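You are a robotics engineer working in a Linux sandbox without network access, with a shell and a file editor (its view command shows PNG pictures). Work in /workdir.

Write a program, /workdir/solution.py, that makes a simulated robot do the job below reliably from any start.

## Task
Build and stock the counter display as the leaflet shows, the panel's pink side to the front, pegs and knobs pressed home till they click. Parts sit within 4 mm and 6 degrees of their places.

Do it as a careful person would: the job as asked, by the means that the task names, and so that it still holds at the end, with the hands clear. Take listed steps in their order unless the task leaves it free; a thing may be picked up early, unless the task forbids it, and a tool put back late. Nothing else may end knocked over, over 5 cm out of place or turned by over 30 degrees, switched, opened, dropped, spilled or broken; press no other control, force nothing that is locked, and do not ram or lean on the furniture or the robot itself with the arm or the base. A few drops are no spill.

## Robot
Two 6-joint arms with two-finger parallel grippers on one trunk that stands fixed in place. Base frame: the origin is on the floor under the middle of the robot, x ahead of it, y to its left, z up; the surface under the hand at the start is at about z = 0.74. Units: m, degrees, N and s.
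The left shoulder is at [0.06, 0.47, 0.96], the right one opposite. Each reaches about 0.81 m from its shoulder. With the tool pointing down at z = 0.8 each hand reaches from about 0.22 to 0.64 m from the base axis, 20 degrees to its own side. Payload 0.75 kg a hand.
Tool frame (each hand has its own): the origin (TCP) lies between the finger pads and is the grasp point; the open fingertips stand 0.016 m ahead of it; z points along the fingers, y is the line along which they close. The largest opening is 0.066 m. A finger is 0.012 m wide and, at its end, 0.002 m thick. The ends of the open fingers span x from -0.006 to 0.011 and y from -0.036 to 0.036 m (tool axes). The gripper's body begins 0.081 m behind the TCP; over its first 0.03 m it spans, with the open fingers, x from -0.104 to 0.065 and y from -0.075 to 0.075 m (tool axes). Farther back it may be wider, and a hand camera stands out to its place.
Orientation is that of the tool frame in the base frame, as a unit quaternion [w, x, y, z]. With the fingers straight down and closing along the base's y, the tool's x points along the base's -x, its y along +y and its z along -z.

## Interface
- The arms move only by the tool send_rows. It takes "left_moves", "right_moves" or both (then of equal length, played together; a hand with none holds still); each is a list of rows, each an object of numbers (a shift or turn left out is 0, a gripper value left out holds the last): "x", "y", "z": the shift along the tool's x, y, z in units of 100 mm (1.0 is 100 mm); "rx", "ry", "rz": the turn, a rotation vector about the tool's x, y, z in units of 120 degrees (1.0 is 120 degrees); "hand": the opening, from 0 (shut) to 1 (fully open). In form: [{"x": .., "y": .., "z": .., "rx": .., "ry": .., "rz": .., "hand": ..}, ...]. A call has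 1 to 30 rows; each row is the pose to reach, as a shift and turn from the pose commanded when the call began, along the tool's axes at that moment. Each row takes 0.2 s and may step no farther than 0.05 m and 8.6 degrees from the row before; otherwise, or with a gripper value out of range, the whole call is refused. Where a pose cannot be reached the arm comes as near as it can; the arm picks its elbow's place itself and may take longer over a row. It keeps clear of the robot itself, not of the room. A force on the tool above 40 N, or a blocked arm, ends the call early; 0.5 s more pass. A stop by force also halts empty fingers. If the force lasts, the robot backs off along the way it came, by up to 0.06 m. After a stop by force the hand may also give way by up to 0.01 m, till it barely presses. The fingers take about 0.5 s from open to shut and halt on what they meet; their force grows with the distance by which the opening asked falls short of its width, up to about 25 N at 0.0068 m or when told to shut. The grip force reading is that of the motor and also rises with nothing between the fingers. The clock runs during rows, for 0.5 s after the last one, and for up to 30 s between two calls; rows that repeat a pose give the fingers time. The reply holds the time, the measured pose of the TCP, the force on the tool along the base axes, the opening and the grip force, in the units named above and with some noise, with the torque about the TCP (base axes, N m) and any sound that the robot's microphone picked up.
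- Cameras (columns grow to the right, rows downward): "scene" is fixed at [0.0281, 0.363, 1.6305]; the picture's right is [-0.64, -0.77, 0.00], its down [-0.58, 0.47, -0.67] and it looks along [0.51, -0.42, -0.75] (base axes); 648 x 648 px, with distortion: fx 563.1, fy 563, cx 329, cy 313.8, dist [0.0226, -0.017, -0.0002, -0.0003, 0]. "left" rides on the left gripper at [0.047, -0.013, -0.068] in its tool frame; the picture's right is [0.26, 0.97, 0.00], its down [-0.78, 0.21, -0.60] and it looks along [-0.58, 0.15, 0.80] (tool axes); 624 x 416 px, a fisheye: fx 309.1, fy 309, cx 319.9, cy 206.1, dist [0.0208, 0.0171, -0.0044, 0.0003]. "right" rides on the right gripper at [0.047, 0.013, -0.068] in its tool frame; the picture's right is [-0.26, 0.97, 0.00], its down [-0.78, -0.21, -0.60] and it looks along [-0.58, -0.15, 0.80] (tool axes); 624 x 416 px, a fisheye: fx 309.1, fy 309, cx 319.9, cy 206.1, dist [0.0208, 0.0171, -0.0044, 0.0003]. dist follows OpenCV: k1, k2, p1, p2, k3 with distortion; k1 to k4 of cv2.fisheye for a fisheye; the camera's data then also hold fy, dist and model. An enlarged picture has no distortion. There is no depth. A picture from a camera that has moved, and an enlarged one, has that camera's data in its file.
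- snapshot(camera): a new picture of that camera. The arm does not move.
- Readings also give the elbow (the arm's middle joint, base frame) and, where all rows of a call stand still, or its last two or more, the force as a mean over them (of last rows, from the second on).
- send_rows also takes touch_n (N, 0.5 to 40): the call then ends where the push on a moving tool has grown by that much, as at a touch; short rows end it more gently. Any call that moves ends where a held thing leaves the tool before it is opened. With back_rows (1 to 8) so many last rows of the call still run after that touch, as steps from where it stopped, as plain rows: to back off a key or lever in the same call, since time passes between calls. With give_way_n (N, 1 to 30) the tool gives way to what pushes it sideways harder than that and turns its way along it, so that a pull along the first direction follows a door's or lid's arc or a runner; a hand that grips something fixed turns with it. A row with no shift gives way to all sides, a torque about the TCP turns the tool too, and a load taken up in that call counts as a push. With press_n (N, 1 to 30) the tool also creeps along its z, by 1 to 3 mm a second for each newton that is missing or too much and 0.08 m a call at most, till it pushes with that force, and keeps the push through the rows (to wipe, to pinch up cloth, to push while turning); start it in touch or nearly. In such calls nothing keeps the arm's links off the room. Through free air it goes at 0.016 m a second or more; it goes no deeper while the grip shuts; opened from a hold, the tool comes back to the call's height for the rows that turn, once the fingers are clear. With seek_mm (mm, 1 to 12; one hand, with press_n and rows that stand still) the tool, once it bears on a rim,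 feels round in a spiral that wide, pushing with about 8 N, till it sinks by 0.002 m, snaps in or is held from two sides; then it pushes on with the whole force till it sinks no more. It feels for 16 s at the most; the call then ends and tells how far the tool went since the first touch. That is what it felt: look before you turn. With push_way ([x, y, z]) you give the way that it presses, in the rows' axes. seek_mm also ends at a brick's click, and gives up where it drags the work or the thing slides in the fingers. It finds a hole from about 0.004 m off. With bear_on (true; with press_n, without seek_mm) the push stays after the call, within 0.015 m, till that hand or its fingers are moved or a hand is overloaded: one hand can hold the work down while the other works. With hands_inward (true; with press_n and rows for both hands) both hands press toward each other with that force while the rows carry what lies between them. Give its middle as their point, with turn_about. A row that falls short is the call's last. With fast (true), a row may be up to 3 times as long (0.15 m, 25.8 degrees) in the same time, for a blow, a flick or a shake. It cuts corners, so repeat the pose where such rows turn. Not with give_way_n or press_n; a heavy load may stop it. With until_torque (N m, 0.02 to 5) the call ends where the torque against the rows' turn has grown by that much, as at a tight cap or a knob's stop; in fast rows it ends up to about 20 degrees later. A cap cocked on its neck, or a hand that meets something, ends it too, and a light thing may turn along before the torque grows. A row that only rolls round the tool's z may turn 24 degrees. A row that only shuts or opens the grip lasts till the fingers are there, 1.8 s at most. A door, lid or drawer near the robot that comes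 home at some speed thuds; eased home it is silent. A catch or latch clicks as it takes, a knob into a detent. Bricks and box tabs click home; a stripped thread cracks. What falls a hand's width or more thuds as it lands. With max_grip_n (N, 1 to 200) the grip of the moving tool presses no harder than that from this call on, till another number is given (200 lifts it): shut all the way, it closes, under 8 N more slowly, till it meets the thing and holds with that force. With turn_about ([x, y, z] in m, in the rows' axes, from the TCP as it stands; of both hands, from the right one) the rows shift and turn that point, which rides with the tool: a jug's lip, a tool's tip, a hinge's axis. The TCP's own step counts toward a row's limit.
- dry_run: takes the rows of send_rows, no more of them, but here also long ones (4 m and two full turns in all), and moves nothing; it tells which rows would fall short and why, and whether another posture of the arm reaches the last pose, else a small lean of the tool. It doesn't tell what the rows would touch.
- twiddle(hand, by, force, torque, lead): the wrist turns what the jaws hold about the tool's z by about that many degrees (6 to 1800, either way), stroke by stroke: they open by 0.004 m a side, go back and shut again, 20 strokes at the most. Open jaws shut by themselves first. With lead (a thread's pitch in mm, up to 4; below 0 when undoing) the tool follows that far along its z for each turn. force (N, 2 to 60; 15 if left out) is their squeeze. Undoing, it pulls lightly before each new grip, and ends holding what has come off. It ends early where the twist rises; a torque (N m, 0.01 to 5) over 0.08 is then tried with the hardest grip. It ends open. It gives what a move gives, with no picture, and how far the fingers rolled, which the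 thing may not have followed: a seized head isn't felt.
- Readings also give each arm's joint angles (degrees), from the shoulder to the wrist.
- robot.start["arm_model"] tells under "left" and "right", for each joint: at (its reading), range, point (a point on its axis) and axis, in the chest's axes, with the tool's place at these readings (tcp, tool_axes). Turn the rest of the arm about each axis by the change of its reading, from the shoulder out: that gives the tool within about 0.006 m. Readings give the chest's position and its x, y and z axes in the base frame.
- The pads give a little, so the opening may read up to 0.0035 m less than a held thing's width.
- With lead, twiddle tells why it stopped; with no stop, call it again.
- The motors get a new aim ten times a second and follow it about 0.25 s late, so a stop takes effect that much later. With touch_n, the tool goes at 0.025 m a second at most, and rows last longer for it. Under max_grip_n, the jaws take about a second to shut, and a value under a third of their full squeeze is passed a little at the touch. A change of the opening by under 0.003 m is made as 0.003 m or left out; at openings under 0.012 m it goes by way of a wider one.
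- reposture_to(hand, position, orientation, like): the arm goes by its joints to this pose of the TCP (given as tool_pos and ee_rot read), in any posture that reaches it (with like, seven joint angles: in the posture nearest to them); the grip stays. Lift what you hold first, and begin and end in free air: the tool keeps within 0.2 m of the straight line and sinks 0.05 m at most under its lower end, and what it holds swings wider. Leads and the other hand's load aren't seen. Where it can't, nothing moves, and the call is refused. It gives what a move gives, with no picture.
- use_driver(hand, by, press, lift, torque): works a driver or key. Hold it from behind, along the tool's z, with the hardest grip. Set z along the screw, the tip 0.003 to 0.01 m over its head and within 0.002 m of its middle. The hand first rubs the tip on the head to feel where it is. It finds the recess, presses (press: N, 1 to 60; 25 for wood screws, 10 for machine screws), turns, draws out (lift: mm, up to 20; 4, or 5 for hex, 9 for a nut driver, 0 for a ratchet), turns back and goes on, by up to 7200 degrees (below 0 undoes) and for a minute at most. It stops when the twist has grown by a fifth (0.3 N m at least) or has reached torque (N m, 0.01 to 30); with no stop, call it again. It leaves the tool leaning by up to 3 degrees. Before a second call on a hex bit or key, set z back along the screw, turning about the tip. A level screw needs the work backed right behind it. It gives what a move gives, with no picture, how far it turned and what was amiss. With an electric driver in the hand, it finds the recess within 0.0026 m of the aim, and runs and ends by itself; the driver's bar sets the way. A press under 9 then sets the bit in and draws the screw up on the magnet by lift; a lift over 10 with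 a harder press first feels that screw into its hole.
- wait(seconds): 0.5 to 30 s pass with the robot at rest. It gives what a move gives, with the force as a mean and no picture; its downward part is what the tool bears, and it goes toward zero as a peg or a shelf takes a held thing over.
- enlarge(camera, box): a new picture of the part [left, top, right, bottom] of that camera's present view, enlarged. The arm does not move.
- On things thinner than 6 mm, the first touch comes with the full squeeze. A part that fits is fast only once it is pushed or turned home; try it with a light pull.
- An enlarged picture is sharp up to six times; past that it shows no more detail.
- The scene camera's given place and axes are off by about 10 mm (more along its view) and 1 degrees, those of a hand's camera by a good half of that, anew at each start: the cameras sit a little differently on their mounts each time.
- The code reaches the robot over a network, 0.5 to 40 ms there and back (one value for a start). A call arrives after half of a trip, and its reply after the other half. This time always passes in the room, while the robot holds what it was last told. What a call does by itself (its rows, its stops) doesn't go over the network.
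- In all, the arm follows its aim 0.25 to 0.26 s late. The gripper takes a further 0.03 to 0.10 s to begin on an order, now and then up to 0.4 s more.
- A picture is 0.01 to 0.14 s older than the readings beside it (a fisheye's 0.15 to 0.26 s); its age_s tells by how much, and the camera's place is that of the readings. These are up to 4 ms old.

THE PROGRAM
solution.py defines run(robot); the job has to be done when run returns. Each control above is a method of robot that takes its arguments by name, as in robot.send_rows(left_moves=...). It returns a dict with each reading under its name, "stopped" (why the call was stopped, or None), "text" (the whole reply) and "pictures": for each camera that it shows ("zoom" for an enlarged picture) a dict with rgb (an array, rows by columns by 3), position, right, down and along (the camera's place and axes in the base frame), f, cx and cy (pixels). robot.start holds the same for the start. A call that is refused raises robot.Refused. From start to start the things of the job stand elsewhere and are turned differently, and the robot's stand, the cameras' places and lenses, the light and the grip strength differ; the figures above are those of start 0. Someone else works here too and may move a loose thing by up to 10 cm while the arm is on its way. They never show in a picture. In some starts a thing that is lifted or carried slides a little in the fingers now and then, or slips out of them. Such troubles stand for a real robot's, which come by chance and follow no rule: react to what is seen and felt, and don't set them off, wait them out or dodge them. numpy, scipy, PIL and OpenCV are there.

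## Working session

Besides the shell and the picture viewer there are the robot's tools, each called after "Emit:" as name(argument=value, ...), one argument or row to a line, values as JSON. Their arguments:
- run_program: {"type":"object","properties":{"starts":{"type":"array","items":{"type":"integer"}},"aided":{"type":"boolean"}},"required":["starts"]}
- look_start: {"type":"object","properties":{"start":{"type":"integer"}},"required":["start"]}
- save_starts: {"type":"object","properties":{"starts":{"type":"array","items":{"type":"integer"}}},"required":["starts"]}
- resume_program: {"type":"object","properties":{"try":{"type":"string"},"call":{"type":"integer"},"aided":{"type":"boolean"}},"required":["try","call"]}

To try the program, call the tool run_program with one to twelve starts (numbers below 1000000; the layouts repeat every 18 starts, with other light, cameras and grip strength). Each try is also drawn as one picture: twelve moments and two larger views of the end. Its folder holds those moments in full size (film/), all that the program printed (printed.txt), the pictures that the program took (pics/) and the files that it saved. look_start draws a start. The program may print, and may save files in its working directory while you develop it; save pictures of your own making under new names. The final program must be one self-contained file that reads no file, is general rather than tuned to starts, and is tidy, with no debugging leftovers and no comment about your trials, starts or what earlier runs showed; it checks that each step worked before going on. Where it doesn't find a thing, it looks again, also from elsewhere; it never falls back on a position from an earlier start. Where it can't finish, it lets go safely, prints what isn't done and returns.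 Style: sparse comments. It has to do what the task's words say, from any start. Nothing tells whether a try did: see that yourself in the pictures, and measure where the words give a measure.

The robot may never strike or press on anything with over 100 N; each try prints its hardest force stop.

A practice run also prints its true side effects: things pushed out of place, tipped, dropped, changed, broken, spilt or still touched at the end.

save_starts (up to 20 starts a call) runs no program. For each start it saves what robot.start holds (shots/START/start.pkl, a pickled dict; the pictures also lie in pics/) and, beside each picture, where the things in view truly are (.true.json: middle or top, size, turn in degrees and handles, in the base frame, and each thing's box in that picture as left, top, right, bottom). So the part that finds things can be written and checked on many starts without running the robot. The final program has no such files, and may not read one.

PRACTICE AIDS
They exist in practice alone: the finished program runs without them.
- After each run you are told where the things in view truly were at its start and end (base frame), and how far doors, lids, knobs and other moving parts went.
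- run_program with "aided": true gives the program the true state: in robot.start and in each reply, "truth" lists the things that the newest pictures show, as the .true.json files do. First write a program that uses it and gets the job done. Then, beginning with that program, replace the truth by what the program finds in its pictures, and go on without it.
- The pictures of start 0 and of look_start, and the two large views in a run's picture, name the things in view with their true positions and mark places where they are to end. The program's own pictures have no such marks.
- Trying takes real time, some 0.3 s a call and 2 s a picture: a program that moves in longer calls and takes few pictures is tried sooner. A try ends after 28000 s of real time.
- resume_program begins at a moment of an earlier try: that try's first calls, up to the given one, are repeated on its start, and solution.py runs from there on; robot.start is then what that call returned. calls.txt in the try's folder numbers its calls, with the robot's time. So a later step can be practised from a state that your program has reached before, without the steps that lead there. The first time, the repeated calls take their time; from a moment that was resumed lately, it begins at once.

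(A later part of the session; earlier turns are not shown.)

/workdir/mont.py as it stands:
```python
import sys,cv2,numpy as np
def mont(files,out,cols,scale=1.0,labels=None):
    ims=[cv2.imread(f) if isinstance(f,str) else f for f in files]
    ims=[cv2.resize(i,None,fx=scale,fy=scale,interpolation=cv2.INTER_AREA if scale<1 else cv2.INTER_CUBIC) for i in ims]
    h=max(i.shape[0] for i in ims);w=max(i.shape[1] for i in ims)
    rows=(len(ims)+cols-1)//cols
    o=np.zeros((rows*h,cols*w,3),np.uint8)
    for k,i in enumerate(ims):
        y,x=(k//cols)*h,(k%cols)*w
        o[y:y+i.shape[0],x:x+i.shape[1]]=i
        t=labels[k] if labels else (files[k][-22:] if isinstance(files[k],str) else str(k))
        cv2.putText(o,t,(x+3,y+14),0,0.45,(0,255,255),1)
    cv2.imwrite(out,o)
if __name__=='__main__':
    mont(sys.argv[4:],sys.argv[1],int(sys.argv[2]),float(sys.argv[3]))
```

```bash
cd /workdir; cat src/12_build.py; cat dev/harness.py
```

```text
# ---------------------------------------------------------------- building the display

SLOT_DEPTH, SLOT_SWING = 0.014, 0.8 * DEG / MM
TRIES = 6


def post_grasps():
    """Grasps from either side of a post, and a bonus for low ones across the plain faces."""
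    height, tilt = grid(np.arange(-150, -9, 20), np.arange(-70, 71, 10) * DEG).T
    grasps, bonus = [], []
    for closing, along, lead, toll in ((Y, X, 3, 0), (X, Y, 7, 0.3)):
        ways = np.outer(np.sin(tilt), along) - np.outer(np.cos(tilt), Z)
        points = 3.85 * X + np.outer(height, Z) + np.outer(lead * np.sign(tilt), along)
        grasps.append(pinches(points * MM, closing, ways))
        bonus.append(np.tile(-4 * MM * height - toll, 2))
    return np.concatenate(grasps), np.concatenate(bonus)


def sheet_grasps(places, depth, most):
    """Pinches on a sheet's top edge. Where the sheet is too far away, the fingers lean across it and it swings
    in line with them as it leaves its rack. Gives the grasps before and after that, and their bonus."""
    u, tilt, swing = grid(places, np.arange(-44, 45, 4) * DEG, np.arange(0, most + 1, 1.5) * DEG).T
    ways = np.outer(np.sin(tilt), X) - np.outer(np.cos(tilt), Z)
    tips = (np.outer(u, X) - depth * Z) * MM
    held = pinches(tips, Y, ways)
    wedge = 5 * np.cos(swing) + (depth / np.cos(tilt) + 5 * abs(np.tan(tilt))) * np.sin(swing)
    closings = np.outer(np.cos(swing), Y) - np.sin(swing)[:, None] * ways
    taken = pinches(tips + (wedge[:, None] / 2 * closings - 2.5 * Y) * MM, closings,
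                    np.cos(swing)[:, None] * ways + np.outer(np.sin(swing), Y))
    return taken, held, np.tile(-15 * swing - tilt ** 2 - 0.02 * abs(u), 2)


def peg_grasps(lean):
    """Fingers across the middle of the rod, where they fit between the rails of its rack."""
    tilt, roll = grid(np.arange(-10, 31, 5) * DEG, np.arange(-16, 17, 8) * DEG).T
    ways = np.outer(np.sin(tilt), Z) - np.outer(np.cos(tilt), Y)
    grasps = pinches((np.outer(3.0 * np.tan(tilt), Z) - (0, 3.0, 23.4)) * MM, X, ways)
    return pose(rotation=spin(2, np.tile(roll, 2))) @ grasps, np.tile(-3 * (tilt - lean) ** 2 - 4 * roll ** 2, 2)


def brace_poses(u):
    """Shut fingertips against the panel's back near a hole, and a bonus for those nearest to it."""
    aside, lean, back, roll = grid((-48, -36, -24, -14, 0, 14, 24), np.arange(30, 81, 10) * DEG,
                                   np.arange(12, 50, 6) * DEG, np.arange(0, 360, 22.5) * DEG).T
    ways = np.cos(back)[:, None] * (np.outer(np.sin(lean), X) - np.outer(np.cos(lean), Z)) - np.outer(np.sin(back), Y)
    tips = np.outer(u + aside, X) + 2.5 * Y - np.outer(HOLE_DROP + 13 * (aside == 0), Z)
    poses = frame(tips * MM, ways, Y) @ pose(rotation=spin(2, roll)) @ pose(-TIP)
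    fingers = np.vstack([FINGER, FINGER * [1, -1, 1, 1]])
    pierced = panel_shape().box((u - 5, u + 5), (0, 5.5), (-HOLE_DROP - 5, 5 - HOLE_DROP))
    sunk = fingers[:, 3] - pierced.distance(apply(poses, fingers[:, :3]))
    at_tip = sunk[:, fingers[:, 2] > 0.01].max(1)
    fair = sunk.max(1) < at_tip + 0.0003
    return shifted(poses, np.outer(at_tip, Y))[fair], -0.012 * abs(aside[fair])


def card_grasps():
    """Pinches on a card's faces, beside its hole."""
    side, tilt = grid((-1, 1), np.arange(-10, 56, 5) * DEG).T
    ways = -np.outer(side * np.sin(tilt), X) - np.outer(np.cos(tilt), Z)
    return pinches((np.outer(side, 16 * X) + 3 * Z) * MM, Y, ways), np.tile(-tilt ** 2, 2)


def from_height(height, toward=np.zeros(3)):
    """Rates the directions to a camera by their rise, and by how they agree with another one."""
    return lambda ways: ways @ toward - 6 * (ways[:, 2] - height) ** 2


class Builder(Fitter):
    """The steps of the leaflet."""

    def take_stock(self):
        self.survey()
        for parts in (self.posts, self.pegs, self.knobs):
            parts.sort(key=lambda part: -part.position[1])
        for part in self.things:
            part.origin = part.pose

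    def stand_post(self, k):
        post, side = self.posts[k], (-1, 1)[k]
        seat = pose((side * (SOCKET_U + TENON_X), SOCKET_V, POST_HEIGHT), spin(2, np.pi * (side > 0)))
        fit = Fit(post, [self.base], seat, -Z, TENON_LENGTH, 3.5, (TENON_X, 0, -POST_HEIGHT - TENON_LENGTH))
        arm = self.fetch(fit, *post_grasps(), 0.038, 0.023, 0.07, 0.054, level(2, 4, 0.5, 0.5))
        self.present(arm, fit, 0.05, from_height(0.5))
        self.enter(arm, fit, 0.8 * MM, True)
        self.drive(arm, fit, (1, 4, 8))
        self.leave(arm, fit, variances(0.2, 0.15))

    def draw_out(self, arm, foot, most):
        """Pulls a sheet up and along its slot. As the slot lets it lean further, the wrist draws its top back, so
        that it is nearly in line with the fingers when it comes free. The outstretched elbow stays as it is."""
        start, name = arm.tool.pose, arm.load.name
        swings = pose(TIP) @ pose(rotation=spin(0, np.arange(-30, 30, 0.1) * DEG)) @ pose(-TIP)
        along = -0.9 * (start[:3, 2] @ foot[:3, 0]) * foot[:3, 0]
        upright, height, lean = start, 0.0, 0.0
        for _ in range(40):
            rise = (apply(arm.tool.pose, TIP) - apply(upright, TIP))[2]
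            if rise > (3.4 if arm.width < 0.0055 else 5) * SLOT_DEPTH:
                return
            height = min(height + (0.002 if rise < 1.3 * SLOT_DEPTH else 0.007), rise + 0.028)
            lean = np.clip(SLOT_SWING * (rise - 0.004), lean, most)
            upright = foot @ turn(lean * X) @ inv(foot) @ start
            q = arm.solve(shifted(upright @ swings, rise * Z + min(rise + 0.002, 1.6 * SLOT_DEPTH) * along))[0]
            q = q[abs(q[:, 2] - arm.joints[2]).argmin()]
            way = np.sign(q - arm.joints) * (abs(q - arm.joints) > HARDLY)
            q[2], way[1:3] = arm.joints[2], (-1, -0.55)
            pull = 1.0 + 450 * (height - rise)
            self.send(arm, [arm.rest(q) + way * arm.play(q) + arm.give(q, pull * Z)])
            print("  > pull", round(pull, 1), round(lean / DEG, 1), fmt((apply(arm.tool.pose, TIP) - apply(start, TIP)) / MM), arm.width, fmt(arm.force, 0), self.peek(name))
            self.check_hold(arm)
        self.line(arm, start, 0.006)
        self.release(arm)
        raise Trouble(f"the {name} did not come up")

    def peek(self, name):
        return ""

    def take_sheet(self, sheet, height, fit):
        """Tips a sheet towards the robot if it leans away, pinches it and draws it out of its rack."""
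        taken, held, bonus = sheet_grasps((-20, -10, 0, 10, 20), 11.5, 45)
        top, opening = pose(height * MM * Z), 0.05
        rest, most = (3 * DEG, 11 * DEG) if sheet is self.panel else (1 * DEG, 0)
        for _ in range(3):
            foot = standing(*apply(sheet.pose, -top[:3, 3]), bearing(sheet.pose[:3, 0]))
            lean = min(offset(foot, sheet.pose)[3] + 0.008 / top[2, 3], rest)
            near, goal = (foot @ turn(angle * X) @ top for angle in (lean, rest))
            arm, grasp, k = self.choose_with_room(sheet, inv(sheet.pose) @ near @ taken, bonus, opening,
                                                  0.03 * Z - 0.2 * top[2, 3] * foot[:3, 1], *fit.span(0.04), held)
            self.approach(arm, sheet, grasp, opening, level(2, 0.5, 0.3, 0.5), None, 1.3 * MM)
            self.clasp(arm, sheet, grasp, 0.005, 0.025)
            if norm((goal - near)[:3, 3]) < 0.004:
                break
            self.line(arm, shifted(arm.tool.pose, (goal - near)[:3, 3]), 0.006)
            self.release(arm)
            sheet.put(goal, variances(np.array([2, 1, 1]), np.array([3, 0.2, 0.5])), about=foot)
            if not self.sight(arm.camera, sheet):
                raise Lost(sheet)
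        else:
            raise Trouble(f"the {sheet.name} leans away")
        self.draw_out(arm, foot, most)
        sheet.local = inv(held[k])
        self.shake(arm, 2, 3)
        self.report(fit, "taken")

    def slide_sheet(self, sheet, bottom, height):
        seat = pose((0, 0, bottom + height - POST_HEIGHT))
        fit = Grooves(sheet, [*self.posts, self.base], seat, -Z, POST_HEIGHT - bottom, 4.5,
                      (-136, 0, -height), (136, 0, -height), spare=0.012)
        if not (self.holder(sheet) or fit.engaged()):
            self.take_sheet(sheet, height, fit)
        _, grasps, bonus = sheet_grasps((-20, 0, 20), 11.5, 0)
        arm = self.fetch(fit, grasps, bonus, 0.02, 0.005, 0.05, 0.026, variances(1, 0.5))
        fit.spare *= 2.5
        self.present(arm, fit, 0.026, from_height(0.35, -self.base.pose[:3, 1]), 0.2, 0.3)
        self.enter(arm, fit, 1.0 * MM, False)
        self.drive(arm, fit, (1, 3, 6), 2 * MM)
        self.leave(arm, fit, variances(0.4, 0.2), 0.02)

    def right_panel(self):
        """Notes that the panel, left alone, stands upright again."""
        foot = self.base.pose @ pose(SOCKET_V * MM * Y)
        self.panel.put(foot @ pose(PANEL_HEIGHT * MM * Z), variances(np.array([1, 0.4, 0.2]), np.array([0.5, 0.1, 0.2])),
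                       self.base, foot)

    def best_brace(self, arm, poses, bonus):
        """Of the poses behind the panel, the one that suits an arm best, and its score."""
        tools = self.panel.pose @ poses
        hover = shifted(backed(tools, STAND_OFF), 0.008 * self.panel.pose[:3, 1])
        palms = self.panel.shape.distance(apply(poses, arm.palm[:, :3])) - arm.palm[:, 3]
        score = self.fitness(arm, np.stack([hover, tools], 1), 0, [self.panel, self.other(arm).load],
                             np.where(palms.min(1) > 0.012, bonus, -np.inf), 300, False)
        return poses[score.argmax()], score.max()

    def brace(self, arm, poses, bonus):
        """Sets the shut fingertips against the back of the panel."""
        grasp, score = self.best_brace(arm, poses, bonus)
        if np.isinf(score):
            raise Trouble("no way to hold against the peg")
        print("GRASP brace", fmt(apply(grasp, TIP) / MM), fmt(grasp[:3, 2], 2), round(score, 2))
        self.travel(arm, backed(self.panel.pose @ shifted(grasp, 0.008 * Y), STAND_OFF), hand=0)
        for distance in (STAND_OFF, 0.018):
            self.line(arm, backed(self.panel.pose @ shifted(grasp, 0.008 * Y), distance))
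            self.sight(arm.camera, self.panel)
        self.line(arm, self.panel.pose @ shifted(grasp, 0.006 * Y), 0.008)
        self.ease(arm, self.panel.pose @ shifted(grasp, 0.003 * Y))
        self.ease(arm, self.panel.pose @ grasp, 0.002, -2 * self.panel.pose[:3, 1], 0)
        print("  > braced", twist(offset(self.panel.pose @ grasp @ pose(TIP), arm.tool.pose @ pose(TIP))), fmt(arm.joints / DEG, 0))

    def plant_peg(self, k):
        peg, u = self.pegs[k], HOLES[k]
        fit = Fit(peg, [self.panel], frame((u, -2.5, -HOLE_DROP), Y, Z), Y, STUB, -2.5, (0, 0, STUB),
                  rolls=range(-60, 61, 15), sway=0.004, capture=0.0012)
        grasps = peg_grasps((22 if u == HOLES[-1] else 10) * DEG)
        arm = self.fetch(fit, *grasps, 0.024, 0.010, 0.03, 0.02, variances(np.array([1.5, 0.7, 2.5]), np.array([0.7, 2, 0])), 0.04,
                         np.outer((1.2, -1.2, 2.4, -2.4), MM * Z))
        other, braces, now, scores = self.other(arm), brace_poses(u), arm.joints, []
        for arm.joints in arm.solve(fit.span(0)[0] @ inv(peg.local))[0]:
            scores.append(self.best_brace(other, *braces)[1])
        arm.joints = now
        self.present(arm, fit, 0.02, from_height(0.25, self.base.pose[:3, :3] @ (-2, -2, 0)), bonus=np.array(scores))
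        self.enter(arm, fit, 0.6 * MM, True)
        self.brace(other, *braces)
        for _ in range(3):
            if clicked := self.press(arm, fit, 22, other):
                break
            self.line(arm, shifted(arm.tool.pose, -0.008 * fit.forward), 0.004)
            self.shake(arm, 2, 2)
            self.compare(arm, fit, both=True)
            self.ease(arm, fit.tool(0.003))
            self.ease(arm, fit.tool(0.0005))
        self.line(other, backed(shifted(other.tool.pose, 0.008 * fit.forward), STAND_OFF))
        self.right_panel()
        if not clicked:
            raise Trouble("the peg does not click")
        self.leave(arm, fit, variances(0.2, 0.8), eyes=[arm, other], leeway=3.5 * MM)

    def hang_card(self, k):
        card = self.cards[k]
        fit = Hook(card, [self.panel, self.pegs[k]], pose(-CARD_OUT * Y), Y, 53 - CARD_OUT, 9, (0, 0, 0), sway=0.002)
        arm = self.fetch(fit, *card_grasps(), 0.017, 0.002, 0.035, 0.02, level(1.5, 2, 2, 0.5), 0.05)
        self.present(arm, fit, 0.02, from_height(0.25, self.base.pose[:3, :3] @ (-1.5, -2.5, 0)))
        self.enter(arm, fit, 0.9 * MM, False)
        for _ in range(5):
            self.ease(arm, fit.tool(-fit.depth))
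            self.shake(arm, 0.4, 0.7)
            self.compare(arm, fit, 0.05)
            if abs(fit.short()) < 1.0 * MM:
                break
        fit.seat[2, 3] -= CARD_SAG * MM
        self.ease(arm, fit.tool(-fit.depth))
        self.right_panel()
        self.leave(arm, fit, variances(0.7, 3), 0.012, leeway=3 * MM)

    def fetch_round(self, fit, grasps, kind):
        """Takes a tub or a knob up, first turning it over if no grasp suits both it and its place."""
        part = fit.part
        for _ in range(4):
            if part in self.knobs and not self.holder(part):
                self.orient(part)
            with contextlib.suppress(NoHold):
                return self.fetch(fit, grasps, steepness(part, grasps), *kind[:2], 0.045, 0.03, variances(2, 0), 0.04)
            self.set_aside(part)
        raise Trouble(f"the {part.name} can't be brought the right way up")

    def cap_post(self, k):
        fit = Fit(self.knobs[k], [self.posts[k]], pose(KNOB_FLAT * Z), -Z, DOWEL, 1.5, (0, 0, -KNOB_FLAT),
                  rolls=range(0, 360, 20), sway=0.001, capture=0.002)
        arm = self.fetch_round(fit, round_grasps(-1.5, 4, 100), KNOB)
        self.present(arm, fit, 0.02, from_height(0.1), 0.12, 0.24)
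        self.enter(arm, fit, 0.8 * MM, True)
        if not self.press(arm, fit, 24):
            raise Trouble("the knob does not click")
        self.leave(arm, fit, variances(0.2, 0.5), leeway=3.5 * MM)

    def place_tub(self, k):
        fit = Fit(self.tubs[k], [self.base], pose((WELLS[k], WELL_V, TUB_HEIGHT - WELL_DEPTH)), -Z, WELL_DEPTH, 4,
                  (0, 0, -TUB_HEIGHT), rolls=range(0, 360, 20))
        arm = self.fetch_round(fit, round_grasps(-18, 0, 50), TUB)
        self.present(arm, fit, 0.02, from_height(0.5, -self.base.pose[:3, 1]), 0.14, 0.28)
        self.enter(arm, fit, 0.9 * MM, False)
        self.drive(arm, fit, (1, 3), 1.5 * MM)
        self.leave(arm, fit, variances(0.7, 0.5))

    def steps(self):
        return [("finding the parts", self.take_stock), ("placing the base", self.bring_base),
                ("right post", self.stand_post, 1), ("left post", self.stand_post, 0),
                ("panel", self.slide_sheet, self.panel, 0, PANEL_HEIGHT),
                *((f"peg {k + 1}", self.plant_peg, k) for k in range(4)),
                *((card.name, self.hang_card, k) for k, card in enumerate(self.cards)),
                ("header", self.slide_sheet, self.header, PANEL_HEIGHT, HEADER_HEIGHT),
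                ("left knob", self.cap_post, 0), ("right knob", self.cap_post, 1),
                *((tub.name, self.place_tub, k) for k, tub in enumerate(self.tubs)),
                ("drawing back", self.withdraw)]

    def withdraw(self):
        for arm in self.arms:
            self.park(arm)

    def recover(self):
        for arm in self.arms:
            with contextlib.suppress(Lost):
                self.check_hold(arm)
            if arm.load and arm.way_out is not None:
                self.line(arm, arm.way_out, 0.006)
            arm.way_out = None
        for body in self.things:
            if body.lost and body.origin is not None:
                self.search(body)

    def persist(self, step, *parts):
        """Does a step, and sets things right and tries again where it goes wrong."""
        trouble = None
        for _ in range(TRIES):
            try:
                if trouble:
                    self.recover()
                    if step != self.take_stock and not self.base_placed(1.3):
                        self.withdraw()
                        self.bring_base()
                return step(*parts)
            except Trouble as new:
                trouble = new
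                print(trouble)
        raise trouble
from lib import *
import lib,os,traceback
from log import Logged
def fmt(v,k=1): return '['+' '.join('%.*f'%(k,x) for x in np.ravel(v))+']'
def twist(t): return fmt(t[:3]/MM)+fmt(t[3:]/DEG)
lib.fmt=fmt;lib.twist=twist
def dev(cls):
    class Dev(cls):
        quiet=False
        def identify(s,*a,**k):
            s.quiet=True
            try: return cls.identify(s,*a,**k)
            finally: s.quiet=False
        def survey(s):
            s.kept=[]
            try: return cls.survey(s)
            finally:
                if not os.path.exists('sv.pkl'): pickle.dump((s.robot.start,[None,None]+s.kept),open('sv.pkl','wb'))
                s.kept=None
        def picture(s,camera,*a):
            p=cls.picture(s,camera,*a)
            if getattr(s,'kept',None) is not None and len(s.kept)<10: s.kept.append((camera.name,p,Shot(None,None,s.arms).stance))
            return p
        def find_all(s,shots):
            cls.find_all(s,shots)
            if any(b.lost for b in s.things): s.robot.note('missing:',[b.name for b in s.things if b.lost])
        def send(s,arm,commands,hand=None,**o):
            import inspect
            q0,c0=arm.joints,arm.refine(arm.joints,arm.command);r=cls.send(s,arm,commands,hand,**o)
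            with open('moves.pkl','ab') as f: pickle.dump((s.robot.n+s.robot.before,arm.side,[x.function for x in inspect.stack(0)[1:4]],q0,c0,np.array(commands),arm.joints,arm.weight(arm.joints),r,arm.load and arm.load.name,arm.drift,arm.stick),f)
            return r
        def study(s,shot,body,least=.5):
            if s.quiet: return cls.study(s,shot,body,least)
            before=inv(shot.camera.pose)@body.pose;got=[];old=lib.match
            def spy(*a):
                r=old(*a);got.append(r);return r
            lib.match=spy
            try: r=cls.study(s,shot,body,least)
            finally: lib.match=old
            n=s.robot.n+s.robot.before;os.makedirs('ov',exist_ok=True)
            if not hasattr(shot,'im'): shot.im=(np.clip(shot.view.rgb,0,1)[...,::-1]**.8*255).astype(np.uint8).copy();shot.name='ov/%04d_%03d_%s.jpg'%(n,len(os.listdir('ov')),shot.camera.name[0])
            if got and got[0]:
                sg=got[0][5];k=shot.view.focal[0]/sg.view.focal[0]
                for u,g in zip((sg.pixels+.5)*k-.5,sg.good):
                    cv2.circle(shot.im,(int(round(u[0])),int(round(u[1]))),1,(0,255,0) if g>.4 else (0,0,255),-1)
                s.robot.note('   see',shot.name[3:-4],body.name,'%.2f %d'%r,twist(got[0][4]))
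            else: s.robot.note('   see',shot.name[3:-4],body.name,'out of sight')
            cv2.imwrite(shot.name,shot.im,[cv2.IMWRITE_JPEG_QUALITY,92]);return r
    return Dev
def checkpoint(job,name):
    r=job.robot;job.robot=None;c=job.__class__;job.__class__=Finder
    for k,v in job.lenses.items():
        v.rgb=v.hsv=v.likeness=v.colour=None
    with open(name+'.pkl','wb') as f: pickle.dump((job,r.n+r.before),f)
    job.robot=r;job.__class__=c;r.note('CHECKPOINT',name,r.n+r.before)
def reshape(job):
    fresh={'base':base_shape,'panel':panel_shape,'header':header_shape,'post':post_shape,'peg':peg_shape,'knob':knob_shape if job.knobs[0].parent else ball_shape}
    for b in job.things:
        kind=b.name.split()[-1]
        b.shape=fresh[kind]() if kind in fresh else (card_shape if kind=='card' else tub_shape)(b.name.split()[0]);b.beads=b.shape.beads()
    for b in job.things:
        if not hasattr(b,'origin'): b.origin,b.lost=b.pose,False
    for a in job.arms:
        a.palm=palm_beads(a.sign)
        for k,v in (('stick',np.zeros(6)),('way_out',None),('opening',.04),('held_width',a.width)):
            if not hasattr(a,k): setattr(a,k,v)
    for b in job.fixtures: b.shape.shiny=False
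    for b,n in zip(job.fixtures,('sheet rack','post rack','card rack','peg rack','knob rack')):
        if b.name=='rack': b.name=n
        if b.name=='peg rack': b.shape=rack_shape(84,13,12)
    if job.panel.parent is None and job.panel.position[0]>.7 and abs(job.panel.pose[0,2]+.03)>.03:
        h=job.header.pose;job.panel.put(standing(*apply(h,(0,.053,0))[:2],h[2,3]-.05,bearing(h[:3,0]))@turn(2*DEG*X)@pose(.132*Z),level(1,.3,.5,.5),job.header);job.panel.attach(None)
    if hasattr(job,'prepare'): job.prepare()
def begin(robot,cls,resume=None):
    robot=Logged(robot);lib.print=robot.note;cls=dev(cls)
    if resume is None: return cls(robot)
    job,n=pickle.load(open('/workdir/runs/'+resume+'.pkl','rb'));job.__class__=cls;job.robot=robot;robot.before=n;robot.n=0
    reshape(job);return job
def where(job,bodies=None):
    print(' '.join('%s%s'%(b.name[:5],np.round(b.position,3).tolist()) for b in bodies or job.things).replace(', ',','))
def gather(job,arm,target,dirs,radii,bodies,out,near=.11,far=.2):
    for d in dirs:
        d=unit(d)
        try: job.travel(arm,job.vantage(arm,[target],lambda ways:8*ways@d,near,far,skip=bodies),hand=OPENING)
        except Trouble as e: print(e);continue
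        for r in radii:
            p=job.picture(arm.camera,None if r is None else target,r)
            out.append((p,job.gains[arm.side],[inv(arm.camera.pose)@b.pose for b in bodies],arm.camera.pose))
    return out

def which(robot,names):
    """the checkpoint whose joints are those of this start"""
    def far(n):
        job=pickle.load(open('/workdir/runs/'+n+'.pkl','rb'))[0]
        return sum(abs(np.delete(robot.start[a.side+'_joint angles'],2)*DEG*a.mirror-a.joints).sum() for a in job.arms)
    return min(names,key=far)
def steps(job,todo):
    for name,f,*a in todo:
        name=name.replace(' ','');job.robot.note('STEP',name,'t=%s'%job.robot.last.get('t'),time.strftime('%H:%M:%S'))
        try: job.persist(f,*a)
        except Exception:
            job.robot.note(traceback.format_exc());print('FAILED',name,traceback.format_exc().splitlines()[-1]);return False
        checkpoint(job,name)
    return True
def remaining(job,after):
    todo=job.steps();return todo[[t[0].replace(' ','') for t in todo].index(after.split('/')[-1])+1:]
def peeking(w):
    def tr(name):
        p=w.robot.snapshot(camera='scene');return str([[v for k,v in t.items() if k in('centre','yaw','tilt','foot_top_z')] for t in p.get('truth',[]) if name in t['name']])
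    w.__class__.peek=lambda s,name:tr(name)
```

```bash
cd /workdir; cat l; ls runs/067_start18 | head -30; ./l 067_start18 170 | grep -v '^#' | grep -v '   see' | sed -n 1,90p
```

```text
#!/bin/bash
cd /workdir; ./lg $1 | grep -v "^  File\|^    [a-z~^]\|^  *[~^]\|see \|^#.*[0-9]$" | cut -c1-${2:-200}
calls.txt
film
film.png
findingtheparts.pkl
log.txt
moves.pkl
ov
pics
placingthebase.pkl
printed.txt
solution.py
sv.pkl
STEP findingtheparts t=0.0 02:26:29
CHECKPOINT findingtheparts 27
STEP placingthebase t=54.9 02:27:51
GRASP green tub right [0.0 0.0 -18.0] z [0.00 0.00 -1.00] x [0.10 0.99 0.00] 0.78
  > at green tub [0.4 0.8 -0.5][-0.1 0.1 0.0] [-37 38 88 -4 54 -138]
GRASP black tub left [0.0 0.0 -18.0] z [0.16 -0.07 -0.98] x [0.90 -0.40 0.17] 0.42
  > at black tub [0.8 -0.1 -1.4][0.1 0.2 0.2] [48 54 59 -9 61 -156]
GRASP knob left [2.5 -0.5 -4.6] z [0.63 -0.13 -0.77] x [0.75 -0.16 0.64] -1.66
  > at knob [-0.6 -0.5 -0.2][0.1 -0.0 -0.1] [40 45 100 -148 25 139]
  > at base [1.3 0.2 1.6][-0.0 -0.1 -0.2] [-39 59 49 12 57 -52]
LEG True True [-6. 10.] 1.9 [-0.1 -0.5  0.2] 0.0305 [ -1.  -11.6   5.3]
LEG True True [-4.  2.] -0.3 [ 0.  -0.2 -0. ] 0.0305 [23.8 17.  -3.5]
LEG True True [-4.  2.] -0.2 [-0.1 -0.8  0.1] 0.0305 [18.4 19.6  0. ]
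LEG True True [-3.  1.] 0.2 [ 0.1 -1.4 -0.1] 0.0305 [17.4 14.1 -0.3]
LEG True True [0. 5.] 2.0 [ 0.1 -1.5 -0.1] 0.0307 [ -4.3 -21.3   1.5]
LEG True True [-3.  3.] 0.3 [ 1.  -1.8 -1.5] 0.0307 [ -0.4 -27.9   7.5]
LEG True True [-9.  8.] 0.4 [ 0.6 -1.3 -0.9] 0.0305 [ -3.7 -29.7   4.7]
LEG True True [ 8. -3.] -0.0 [-0.1 -0.9  0.1] 0.0307 [ 2.1 23.8 -8.1]
LEG True True [-2.  0.] -0.3 [ 0.1 -0.7 -0.1] 0.0305 [  2.3 -27.3   9. ]
CHECKPOINT placingthebase 128
STEP rightpost t=282.7 02:32:11
GRASP post left [0.9 0.0 -110.0] z [-0.87 0.00 -0.50] x [-0.50 0.00 0.87] 0.84
  > at post [0.8 -0.0 -0.3][0.2 0.4 -0.0] [44 38 97 -94 49 -56]
the post did not come up
GRASP post left [0.9 0.0 -110.0] z [-0.87 0.00 -0.50] x [-0.50 0.00 0.87] 0.84
  > at post [0.0 0.2 0.1][0.2 -0.1 0.0] [43 38 99 -99 48 -52]
the post did not come up
GRASP post left [0.9 0.0 -110.0] z [-0.87 0.00 -0.50] x [-0.50 0.00 0.87] 0.84
  > at post [0.2 0.5 0.2][-0.1 0.2 0.2] [43 36 100 -102 47 -52]
the base is not where it was
the knob is not where it was
Traceback (most recent call last):
lib.Lost: the knob is not where it was
```

View /workdir/runs/067_start18/film.png

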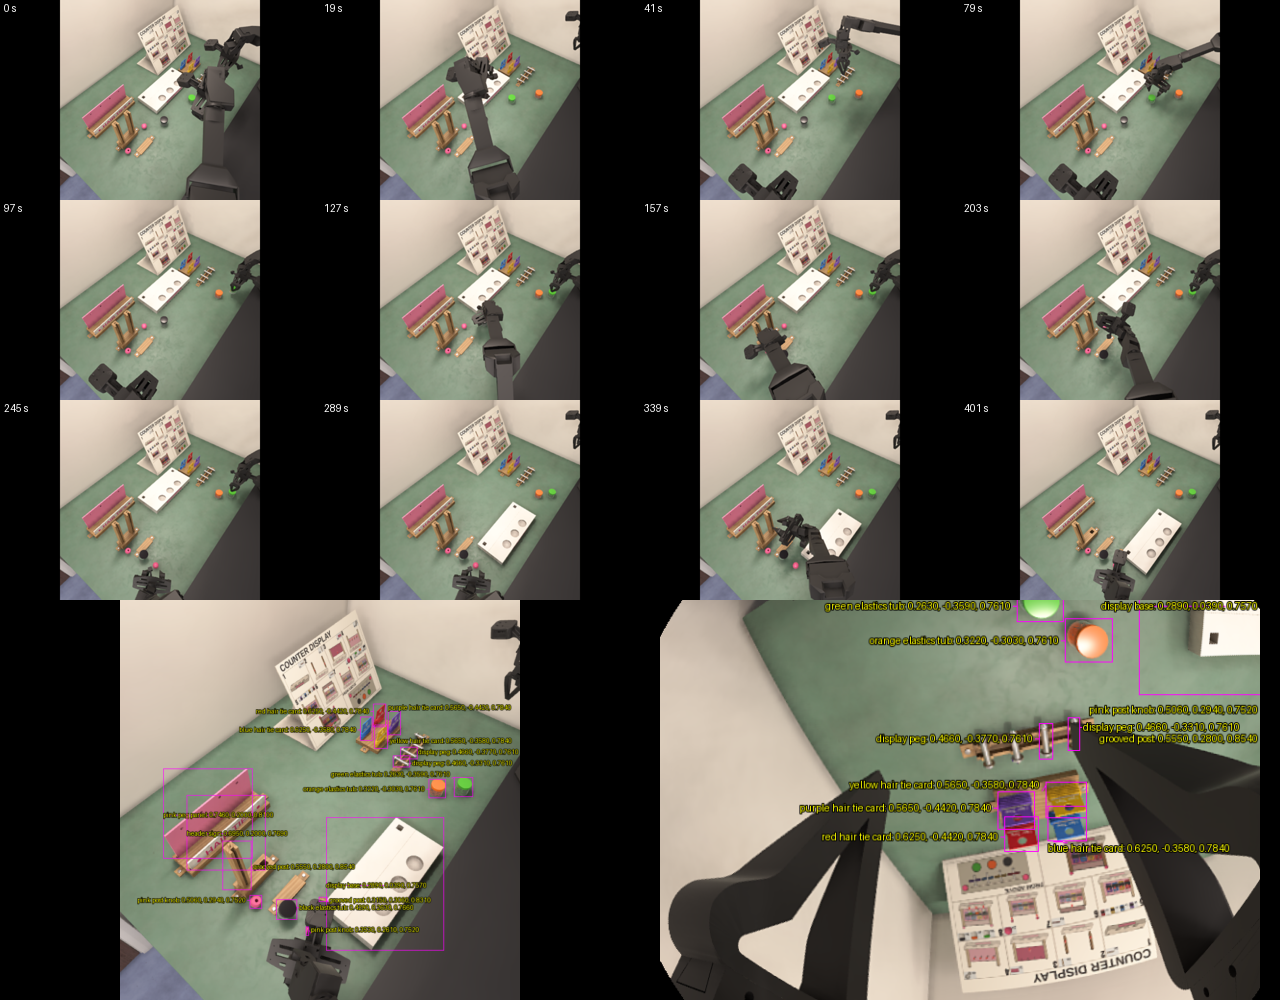

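```bash
cd /workdir; ./lg 067_start18 | sed -n '/STEP rightpost/,$p' | cut -c1-190 | head -100; cat runs/067_start18/printed.txt | tail -20 | cut -c1-400
```

```text
STEP rightpost t=282.7 02:32:11
GRASP post left [0.9 0.0 -110.0] z [-0.87 0.00 -0.50] x [-0.50 0.00 0.87] 0.84
#129 reposture_to {'hand': 'right'} [0.2771, 0.0473, 0.8208] F[1.7, 4.3, -1.5] w0.0444 g0.1
#130 {'right': 24} [0.2725, -0.4438, 1.0717] F[0.5, -1.2, -1.4] w0.0444 g0.0
#131 {'left': 22} [0.2932, 0.2508, 0.7946] F[-7.5, 5.1, 2.7] w0.0379 g0.1
#132 {'left': 27} [0.5156, 0.1891, 0.8829] F[-2.6, 1.2, -2.3] w0.0379 g0.0
   see 0133_021_l post 0.80 270 [-4.2 -7.0 0.4][-0.1 0.7 -0.2]
#134 {'left': 6} [0.5393, 0.1993, 0.8726] F[-7.6, 7.7, 5.4] w0.0379 g0.0
#135 {'left': 2} [0.5392, 0.1995, 0.8713] F[1.3, -2.4, 4.7] w0.0379 g0.0
   see 0136_022_l post 0.56 210 [0.4 -0.1 0.1][0.3 -0.4 -0.4]
#137 {'left': 7} [0.5565, 0.2041, 0.8614] F[-9.2, 7.1, 4.8] w0.0379 g0.0
  > at post [0.8 -0.0 -0.3][0.2 0.4 -0.0] [44 38 97 -94 49 -56]
#138 {'left': 1} [0.5559, 0.2015, 0.8607] F[0.8, 0.2, -1.1] w0.0218 g25.1
#139 {'left': 13} [0.5506, 0.2032, 0.8633] F[3.7, -2.0, 0.4] w0.0226 g24.7  stopped in row 8 (left hand): the force on the tool passed its limit at 40 N 
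#140 {'left': 12} [0.5487, 0.2039, 0.8649] F[2.0, -2.1, 0.1] w0.023 g24.3  stopped in row 8 (left hand): the force on the tool passed its limit at 40 N 
#141 {'left': 12} [0.5473, 0.2041, 0.8661] F[4.0, -2.8, 0.2] w0.023 g25.1  stopped in row 9 (left hand): the force on the tool passed its limit at 40 N 
#142 {'left': 7} [0.5564, 0.2001, 0.8645] F[-0.8, -0.7, 9.9] w0.0216 g25.1 
#143 {'left': 1} [0.5548, 0.2029, 0.856] F[0.42, -1.83, 5.64] w0.0374 g0.0 
#144 {'left': 8} [0.5156, 0.1959, 0.8731] F[8.0, -7.7, -7.5] w0.0374 g0.2 
the post did not come up
GRASP post left [0.9 0.0 -110.0] z [-0.87 0.00 -0.50] x [-0.50 0.00 0.87] 0.84
#145 reposture_to {'hand': 'left'} [0.5154, 0.1957, 0.8736] F[-1.1, 0.3, -1.1] w0.0374 g0.1 
#146 {'left': 6} [0.5203, 0.1927, 0.8881] F[0.1, -0.1, -0.9] w0.0374 g0.1 
   see 0147_023_l post 0.75 267 [1.1 -4.0 1.2][0.7 2.4 -0.8]
#148 {'left': 6} [0.5411, 0.1986, 0.8759] F[-8.1, 7.1, 4.0] w0.0374 g0.1 
   see 0149_024_l post 0.62 231 [0.1 -0.1 0.4][0.5 -0.1 -0.6]
#150 {'left': 7} [0.5598, 0.2016, 0.8657] F[-8.8, 6.6, 4.8] w0.0374 g0.0 
  > at post [0.0 0.2 0.1][0.2 -0.1 0.0] [43 38 99 -99 48 -52]
#151 {'left': 1} [0.5604, 0.2009, 0.8661] F[3.4, -2.1, -0.3] w0.0216 g24.9 
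#152 {'left': 13} [0.5556, 0.2023, 0.8685] F[2.3, -1.3, 0.4] w0.0221 g24.6  stopped in row 8 (left hand): the force on the tool passed its limit at 40 N 
#153 {'left': 12} [0.5539, 0.2037, 0.8699] F[2.7, -1.1, 0.3] w0.0226 g24.6  stopped in row 8 (left hand): the force on the tool passed its limit at 40 N 
#154 {'left': 12} [0.553, 0.2036, 0.8712] F[2.3, 0.0, 0.7] w0.0226 g25.0  stopped in row 8 (left hand): the force on the tool passed its limit at 40 N 
#155 {'left': 7} [0.5614, 0.1996, 0.8693] F[-1.6, -0.5, 11.1] w0.0211 g25.3 
#156 {'left': 1} [0.5591, 0.2026, 0.8587] F[0.23, -0.46, 5.39] w0.0382 g0.1 
#157 {'left': 8} [0.5189, 0.1957, 0.8745] F[9.1, -7.6, -7.6] w0.0382 g0.1 
the post did not come up
GRASP post left [0.9 0.0 -110.0] z [-0.87 0.00 -0.50] x [-0.50 0.00 0.87] 0.84
#158 reposture_to {'hand': 'left'} [0.5189, 0.1958, 0.8748] F[-0.6, 1.7, -1.9] w0.0382 g0.1 
#159 {'left': 6} [0.5218, 0.1922, 0.8921] F[1.6, 0.4, -0.6] w0.0382 g0.0 
   see 0160_025_l post 0.81 296 [-1.2 -3.3 1.4][0.6 -0.8 -0.9]
#161 {'left': 6} [0.5407, 0.1991, 0.8803] F[-8.9, 7.2, 4.5] w0.0382 g0.2 
   see 0162_026_l post 0.60 220 [0.1 0.2 1.4][0.4 -0.1 -0.3]
#163 {'left': 7} [0.5601, 0.2011, 0.8716] F[-8.6, 6.3, 4.5] w0.0382 g0.1 
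  > at post [0.2 0.5 0.2][-0.1 0.2 0.2] [43 36 100 -102 47 -52]
#164 {'left': 1} [0.5601, 0.201, 0.8712] F[1.6, -1.6, 0.1] w0.0214 g24.6 
#165 {'left': 13} [0.5587, 0.2048, 0.9399] F[0.4, 0.0, -8.3] w0.0214 g25.2 
#166 {'left': 26} [0.4376, 0.0562, 0.8619] F[-8.6, 10.0, 1.5] w0.0214 g24.8 
#167 {'left': 22} [0.3756, -0.1171, 0.9157] F[-3.6, 3.2, -2.4] w0.0211 g24.7 
#168 {'right': 25} [0.3742, -0.2049, 0.8677] F[-1.3, 1.7, -1.1] w0.0444 g0.1 
   see 0169_027_r base 0.10 35 [-3.1 -6.0 0.6][-0.1 -0.0 0.2]
   see 0169_027_r base 0.16 54 [-69.4 -41.7 -3.6][-0.3 -1.0 -0.0]
the base is not where it was
#170 {'left': 5} [0.3745, -0.1181, 0.9178] F[-5.4, 5.7, -2.6] w0.0211 g25.0 
#171 {'left': 23} [0.2605, 0.4592, 1.0645] F[2.4, 0.8, 1.4] w0.0211 g24.8 
#172 {'right': 17} [0.3062, -0.0584, 0.8685] F[-3.7, -1.8, -1.7] w0.066 g0.1 
#174 {'right': 24} [0.3883, -0.0663, 0.8622] F[1.1, -0.3, 0.1] w0.066 g0.1 
#176 {'right': 23} [0.2678, 0.0349, 0.8861] F[3.9, 13.2, 1.6] w0.066 g0.0 
#178 {'left': 6} [0.2609, 0.4595, 1.0647] F[2.2, 0.8, -0.2] w0.0211 g24.7 
#179 {'right': 22} [0.2729, -0.4448, 1.072] F[-0.9, 1.6, -2.0] w0.066 g0.1 
#180 {'left': 22} [0.3088, 0.303, 0.8346] F[0.2, 0.8, -1.3] w0.0211 g24.9 
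   see 0181_028_l knob out of sight
the knob is not where it was
Traceback (most recent call last):
  File "/workdir/dev/harness.py", line 100, in steps
    try: job.persist(f,*a)
         ~~~~~~~~~~~^^^^^^
  File "/workdir/src/12_build.py", line 304, in persist
    raise trouble
  File "/workdir/src/12_build.py", line 299, in persist
    self.bring_base()
    ~~~~~~~~~~~~~~~^^
  File "/workdir/src/10_base.py", line 240, in bring_base
    self.set_aside(in_way[RNG.integers(len(in_way))], swept)
    ~~~~~~~~~~~~~~^^^^^^^^^^^^^^^^^^^^^^^^^^^^^^^^^^^^^^^^^^
  File "/workdir/src/10_base.py", line 157, in set_aside
    self.orient(body)
    ~~~~~~~~~~~^^^^^^
  File "/workdir/src/08_finding.py", line 233, in orient
    raise Lost(knob)
lib.Lost: the knob is not where it was

FAILED rightpost lib.Lost: the knob is not where it was
False
```

```bash
cd /workdir; ls runs/067_start18/film runs/067_start18/pics | head -60; sed -n 125,172p runs/067_start18/calls.txt | cut -c1-100 | head -60
```

```text
runs/067_start18/film:
00_0s.png
01_19s.png
02_41s.png
03_79s.png
04_97s.png
05_127s.png
06_157s.png
07_203s.png
08_245s.png
09_289s.png
10_339s.png
11_401s.png

runs/067_start18/pics:
000_left.json
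000_left.png
000_right.json
000_right.png
000_scene.json
000_scene.png
006_left.json
006_left.png
009_left.json
009_left.png
011_left.json
011_left.png
014_left.json
014_left.png
018_left.json
018_left.png
022_right.json
022_right.png
024_right.json
024_right.png
027_right.json
027_right.png
029_right.json
029_right.png
033_right.json
033_right.png
038_zoom.json
038_zoom.png
040_zoom.json
040_zoom.png
061_zoom.json
061_zoom.png
063_zoom.json
063_zoom.png
087_zoom.json
087_zoom.png
089_zoom.json
089_zoom.png
093_zoom.json
093_zoom.png
097_zoom.json
097_zoom.png
099_zoom.json
099_zoom.png
121_right.json
125 279.9 s send_rows
126 280.6 s send_rows
127 282.7 s send_rows
128 282.8 s snapshot
129 283.7 s reposture_to
130 289.0 s send_rows
131 294.6 s send_rows
132 300.5 s send_rows
133 300.5 s snapshot
134 302.4 s send_rows
135 303.3 s send_rows
136 303.3 s snapshot
137 305.4 s send_rows
138 306.6 s send_rows
139 308.7 s send_rows
140 310.8 s send_rows
141 313.0 s send_rows
142 314.9 s send_rows
143 315.9 s send_rows
144 318.0 s send_rows
145 318.8 s reposture_to
146 320.5 s send_rows
147 320.6 s snapshot
148 322.4 s send_rows
149 322.4 s snapshot
150 324.4 s send_rows
151 325.7 s send_rows
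152 327.7 s send_rows
153 329.8 s send_rows
154 331.9 s send_rows
155 333.8 s send_rows
156 334.8 s send_rows
157 336.9 s send_rows
158 337.7 s reposture_to
159 339.4 s send_rows
160 339.5 s snapshot
161 341.3 s send_rows
162 341.3 s snapshot
163 343.4 s send_rows
164 344.6 s send_rows
165 347.8 s send_rows
166 353.9 s send_rows
167 358.9 s send_rows
168 365.6 s send_rows
169 365.7 s snapshot
170 367.4 s send_rows
171 372.5 s send_rows
172 376.5 s send_rows
```

```bash
cd /workdir; python3 mont.py v/a.png 3 0.9 runs/067_start18/film/09_289s.png runs/067_start18/film/10_339s.png runs/067_start18/film/11_401s.png
```

```text
(no output)
```

View /workdir/v/a.png

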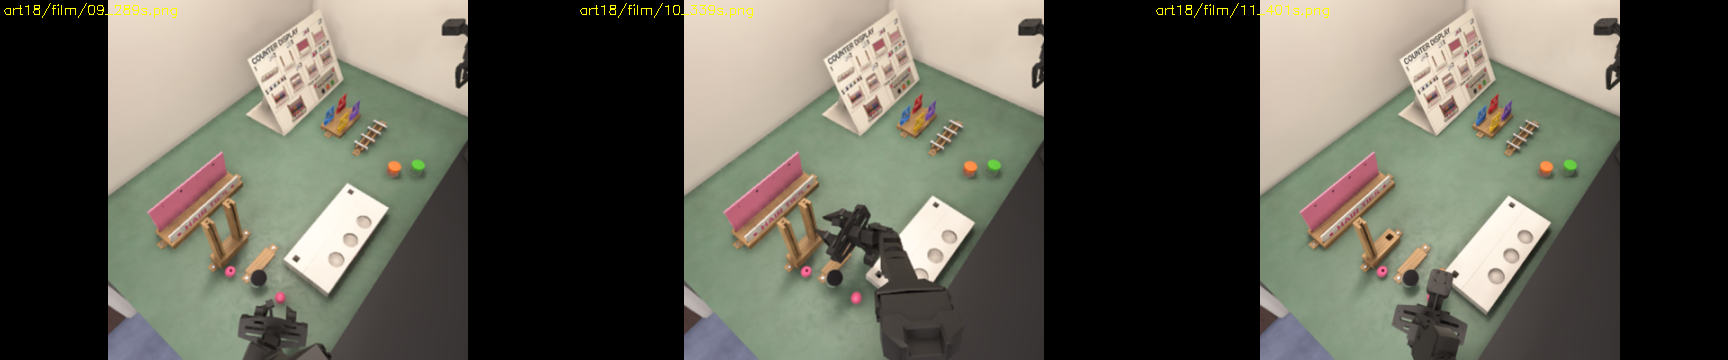

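```bash
cd /workdir; for k in 20 24 26 28 30; do echo == $k; ./lg 067_start$k | grep -n -B4 -A7 'not where it was' | cut -c1-150 | grep -v '^[0-9]*-#.*[0-9] *$' ; done | head -120
```

```text
== 20
947-   see 0609_129_r yellow card 0.53 103 [-0.1 -4.3 0.2][-0.6 0.0 -1.3]
949-   see 0611_130_r yellow card 0.29 72 [0.4 -0.2 -0.3][0.0 0.8 0.0]
950:the yellow card is not where it was
956-GRASP yellow card right [16.0 0.0 3.0] z [-0.34 0.00 -0.94] x [0.94 0.00 -0.34] -0.52
958-   see 0621_131_r yellow card 0.40 88 [-1.1 1.0 0.4][3.4 0.7 -1.7]
960-   see 0623_132_r yellow card 0.28 67 [0.4 0.5 -0.1][0.0 0.7 -0.1]
961:the yellow card is not where it was
966-GRASP yellow card right [16.0 0.0 3.0] z [-0.34 0.00 -0.94] x [0.94 0.00 -0.34] -0.54
968-   see 0632_133_r yellow card 0.77 195 [0.1 1.4 -0.0][2.0 -0.3 -0.1]
== 24
220-   see 0201_039_r base 0.06 26 [-2.2 -0.3 0.6][-0.1 0.4 -1.9]
221:the base is not where it was
--
957-   see 0631_132_r yellow card 0.40 103 [-0.0 -3.2 0.1][3.0 -0.0 -0.3]
959-   see 0633_133_r yellow card 0.22 55 [1.0 -0.8 -0.8][-0.0 1.0 -0.0]
960:the yellow card is not where it was
965-GRASP yellow card right [16.0 0.0 3.0] z [-0.34 0.00 -0.94] x [0.94 0.00 -0.34] -0.03
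967-   see 0642_134_r yellow card 0.55 141 [0.8 1.1 -0.0][1.8 1.7 -0.8]
--
1314-   see 0809_185_r base 0.48 31 [0.4 2.8 -0.0][0.0 -0.0 -0.5]
1315-   see 0809_185_r base 0.48 29 [18.2 3.1 -0.0][0.0 -0.0 -0.3]
1316:the base is not where it was
== 26
1460-   see 0855_195_l knob 0.47 57 [-0.2 0.3 0.2][-0.1 0.1 0.0]
1461:the knob is not where it was
--
1478-   see 0874_199_l knob 0.56 70 [0.1 -0.4 -0.2][-0.1 0.3 0.0]
1480-   see 0876_200_l knob 0.50 60 [0.0 0.0 -0.1][-0.3 0.1 -0.0]
1481:the knob is not where it was
--
1647-   see 0978_228_r base 0.25 80 [0.6 3.6 -0.9][-0.1 -0.2 1.1]
1648-   see 0978_228_r base 0.32 73 [50.4 61.6 -0.7][-0.0 0.1 -6.7]
1649:the base is not where it was
== 28
20-STEP placingthebase t=54.1 02:28:03
21-GRASP black tub right [0.0 0.0 -18.0] z [0.00 0.00 -1.00] x [0.67 -0.74 0.00] 0.79
23-   see 0029_000_r black tub 0.00 0 [0.0 0.0 0.0][0.0 0.0 0.0]
24:the black tub is not where it was
--
1171-   see 0705_165_r base 0.54 19 [0.9 -0.6 -0.1][-0.0 -0.0 0.3]
1172-   see 0705_165_r base 0.48 23 [1.5 -25.9 -0.1][-0.0 -0.0 0.7]
1173:the base is not where it was
== 30
63-   see 0066_004_l knob 0.00 0 [-0.0 0.0 -0.0][0.0 0.0 0.0]
64:the knob is not where it was
```

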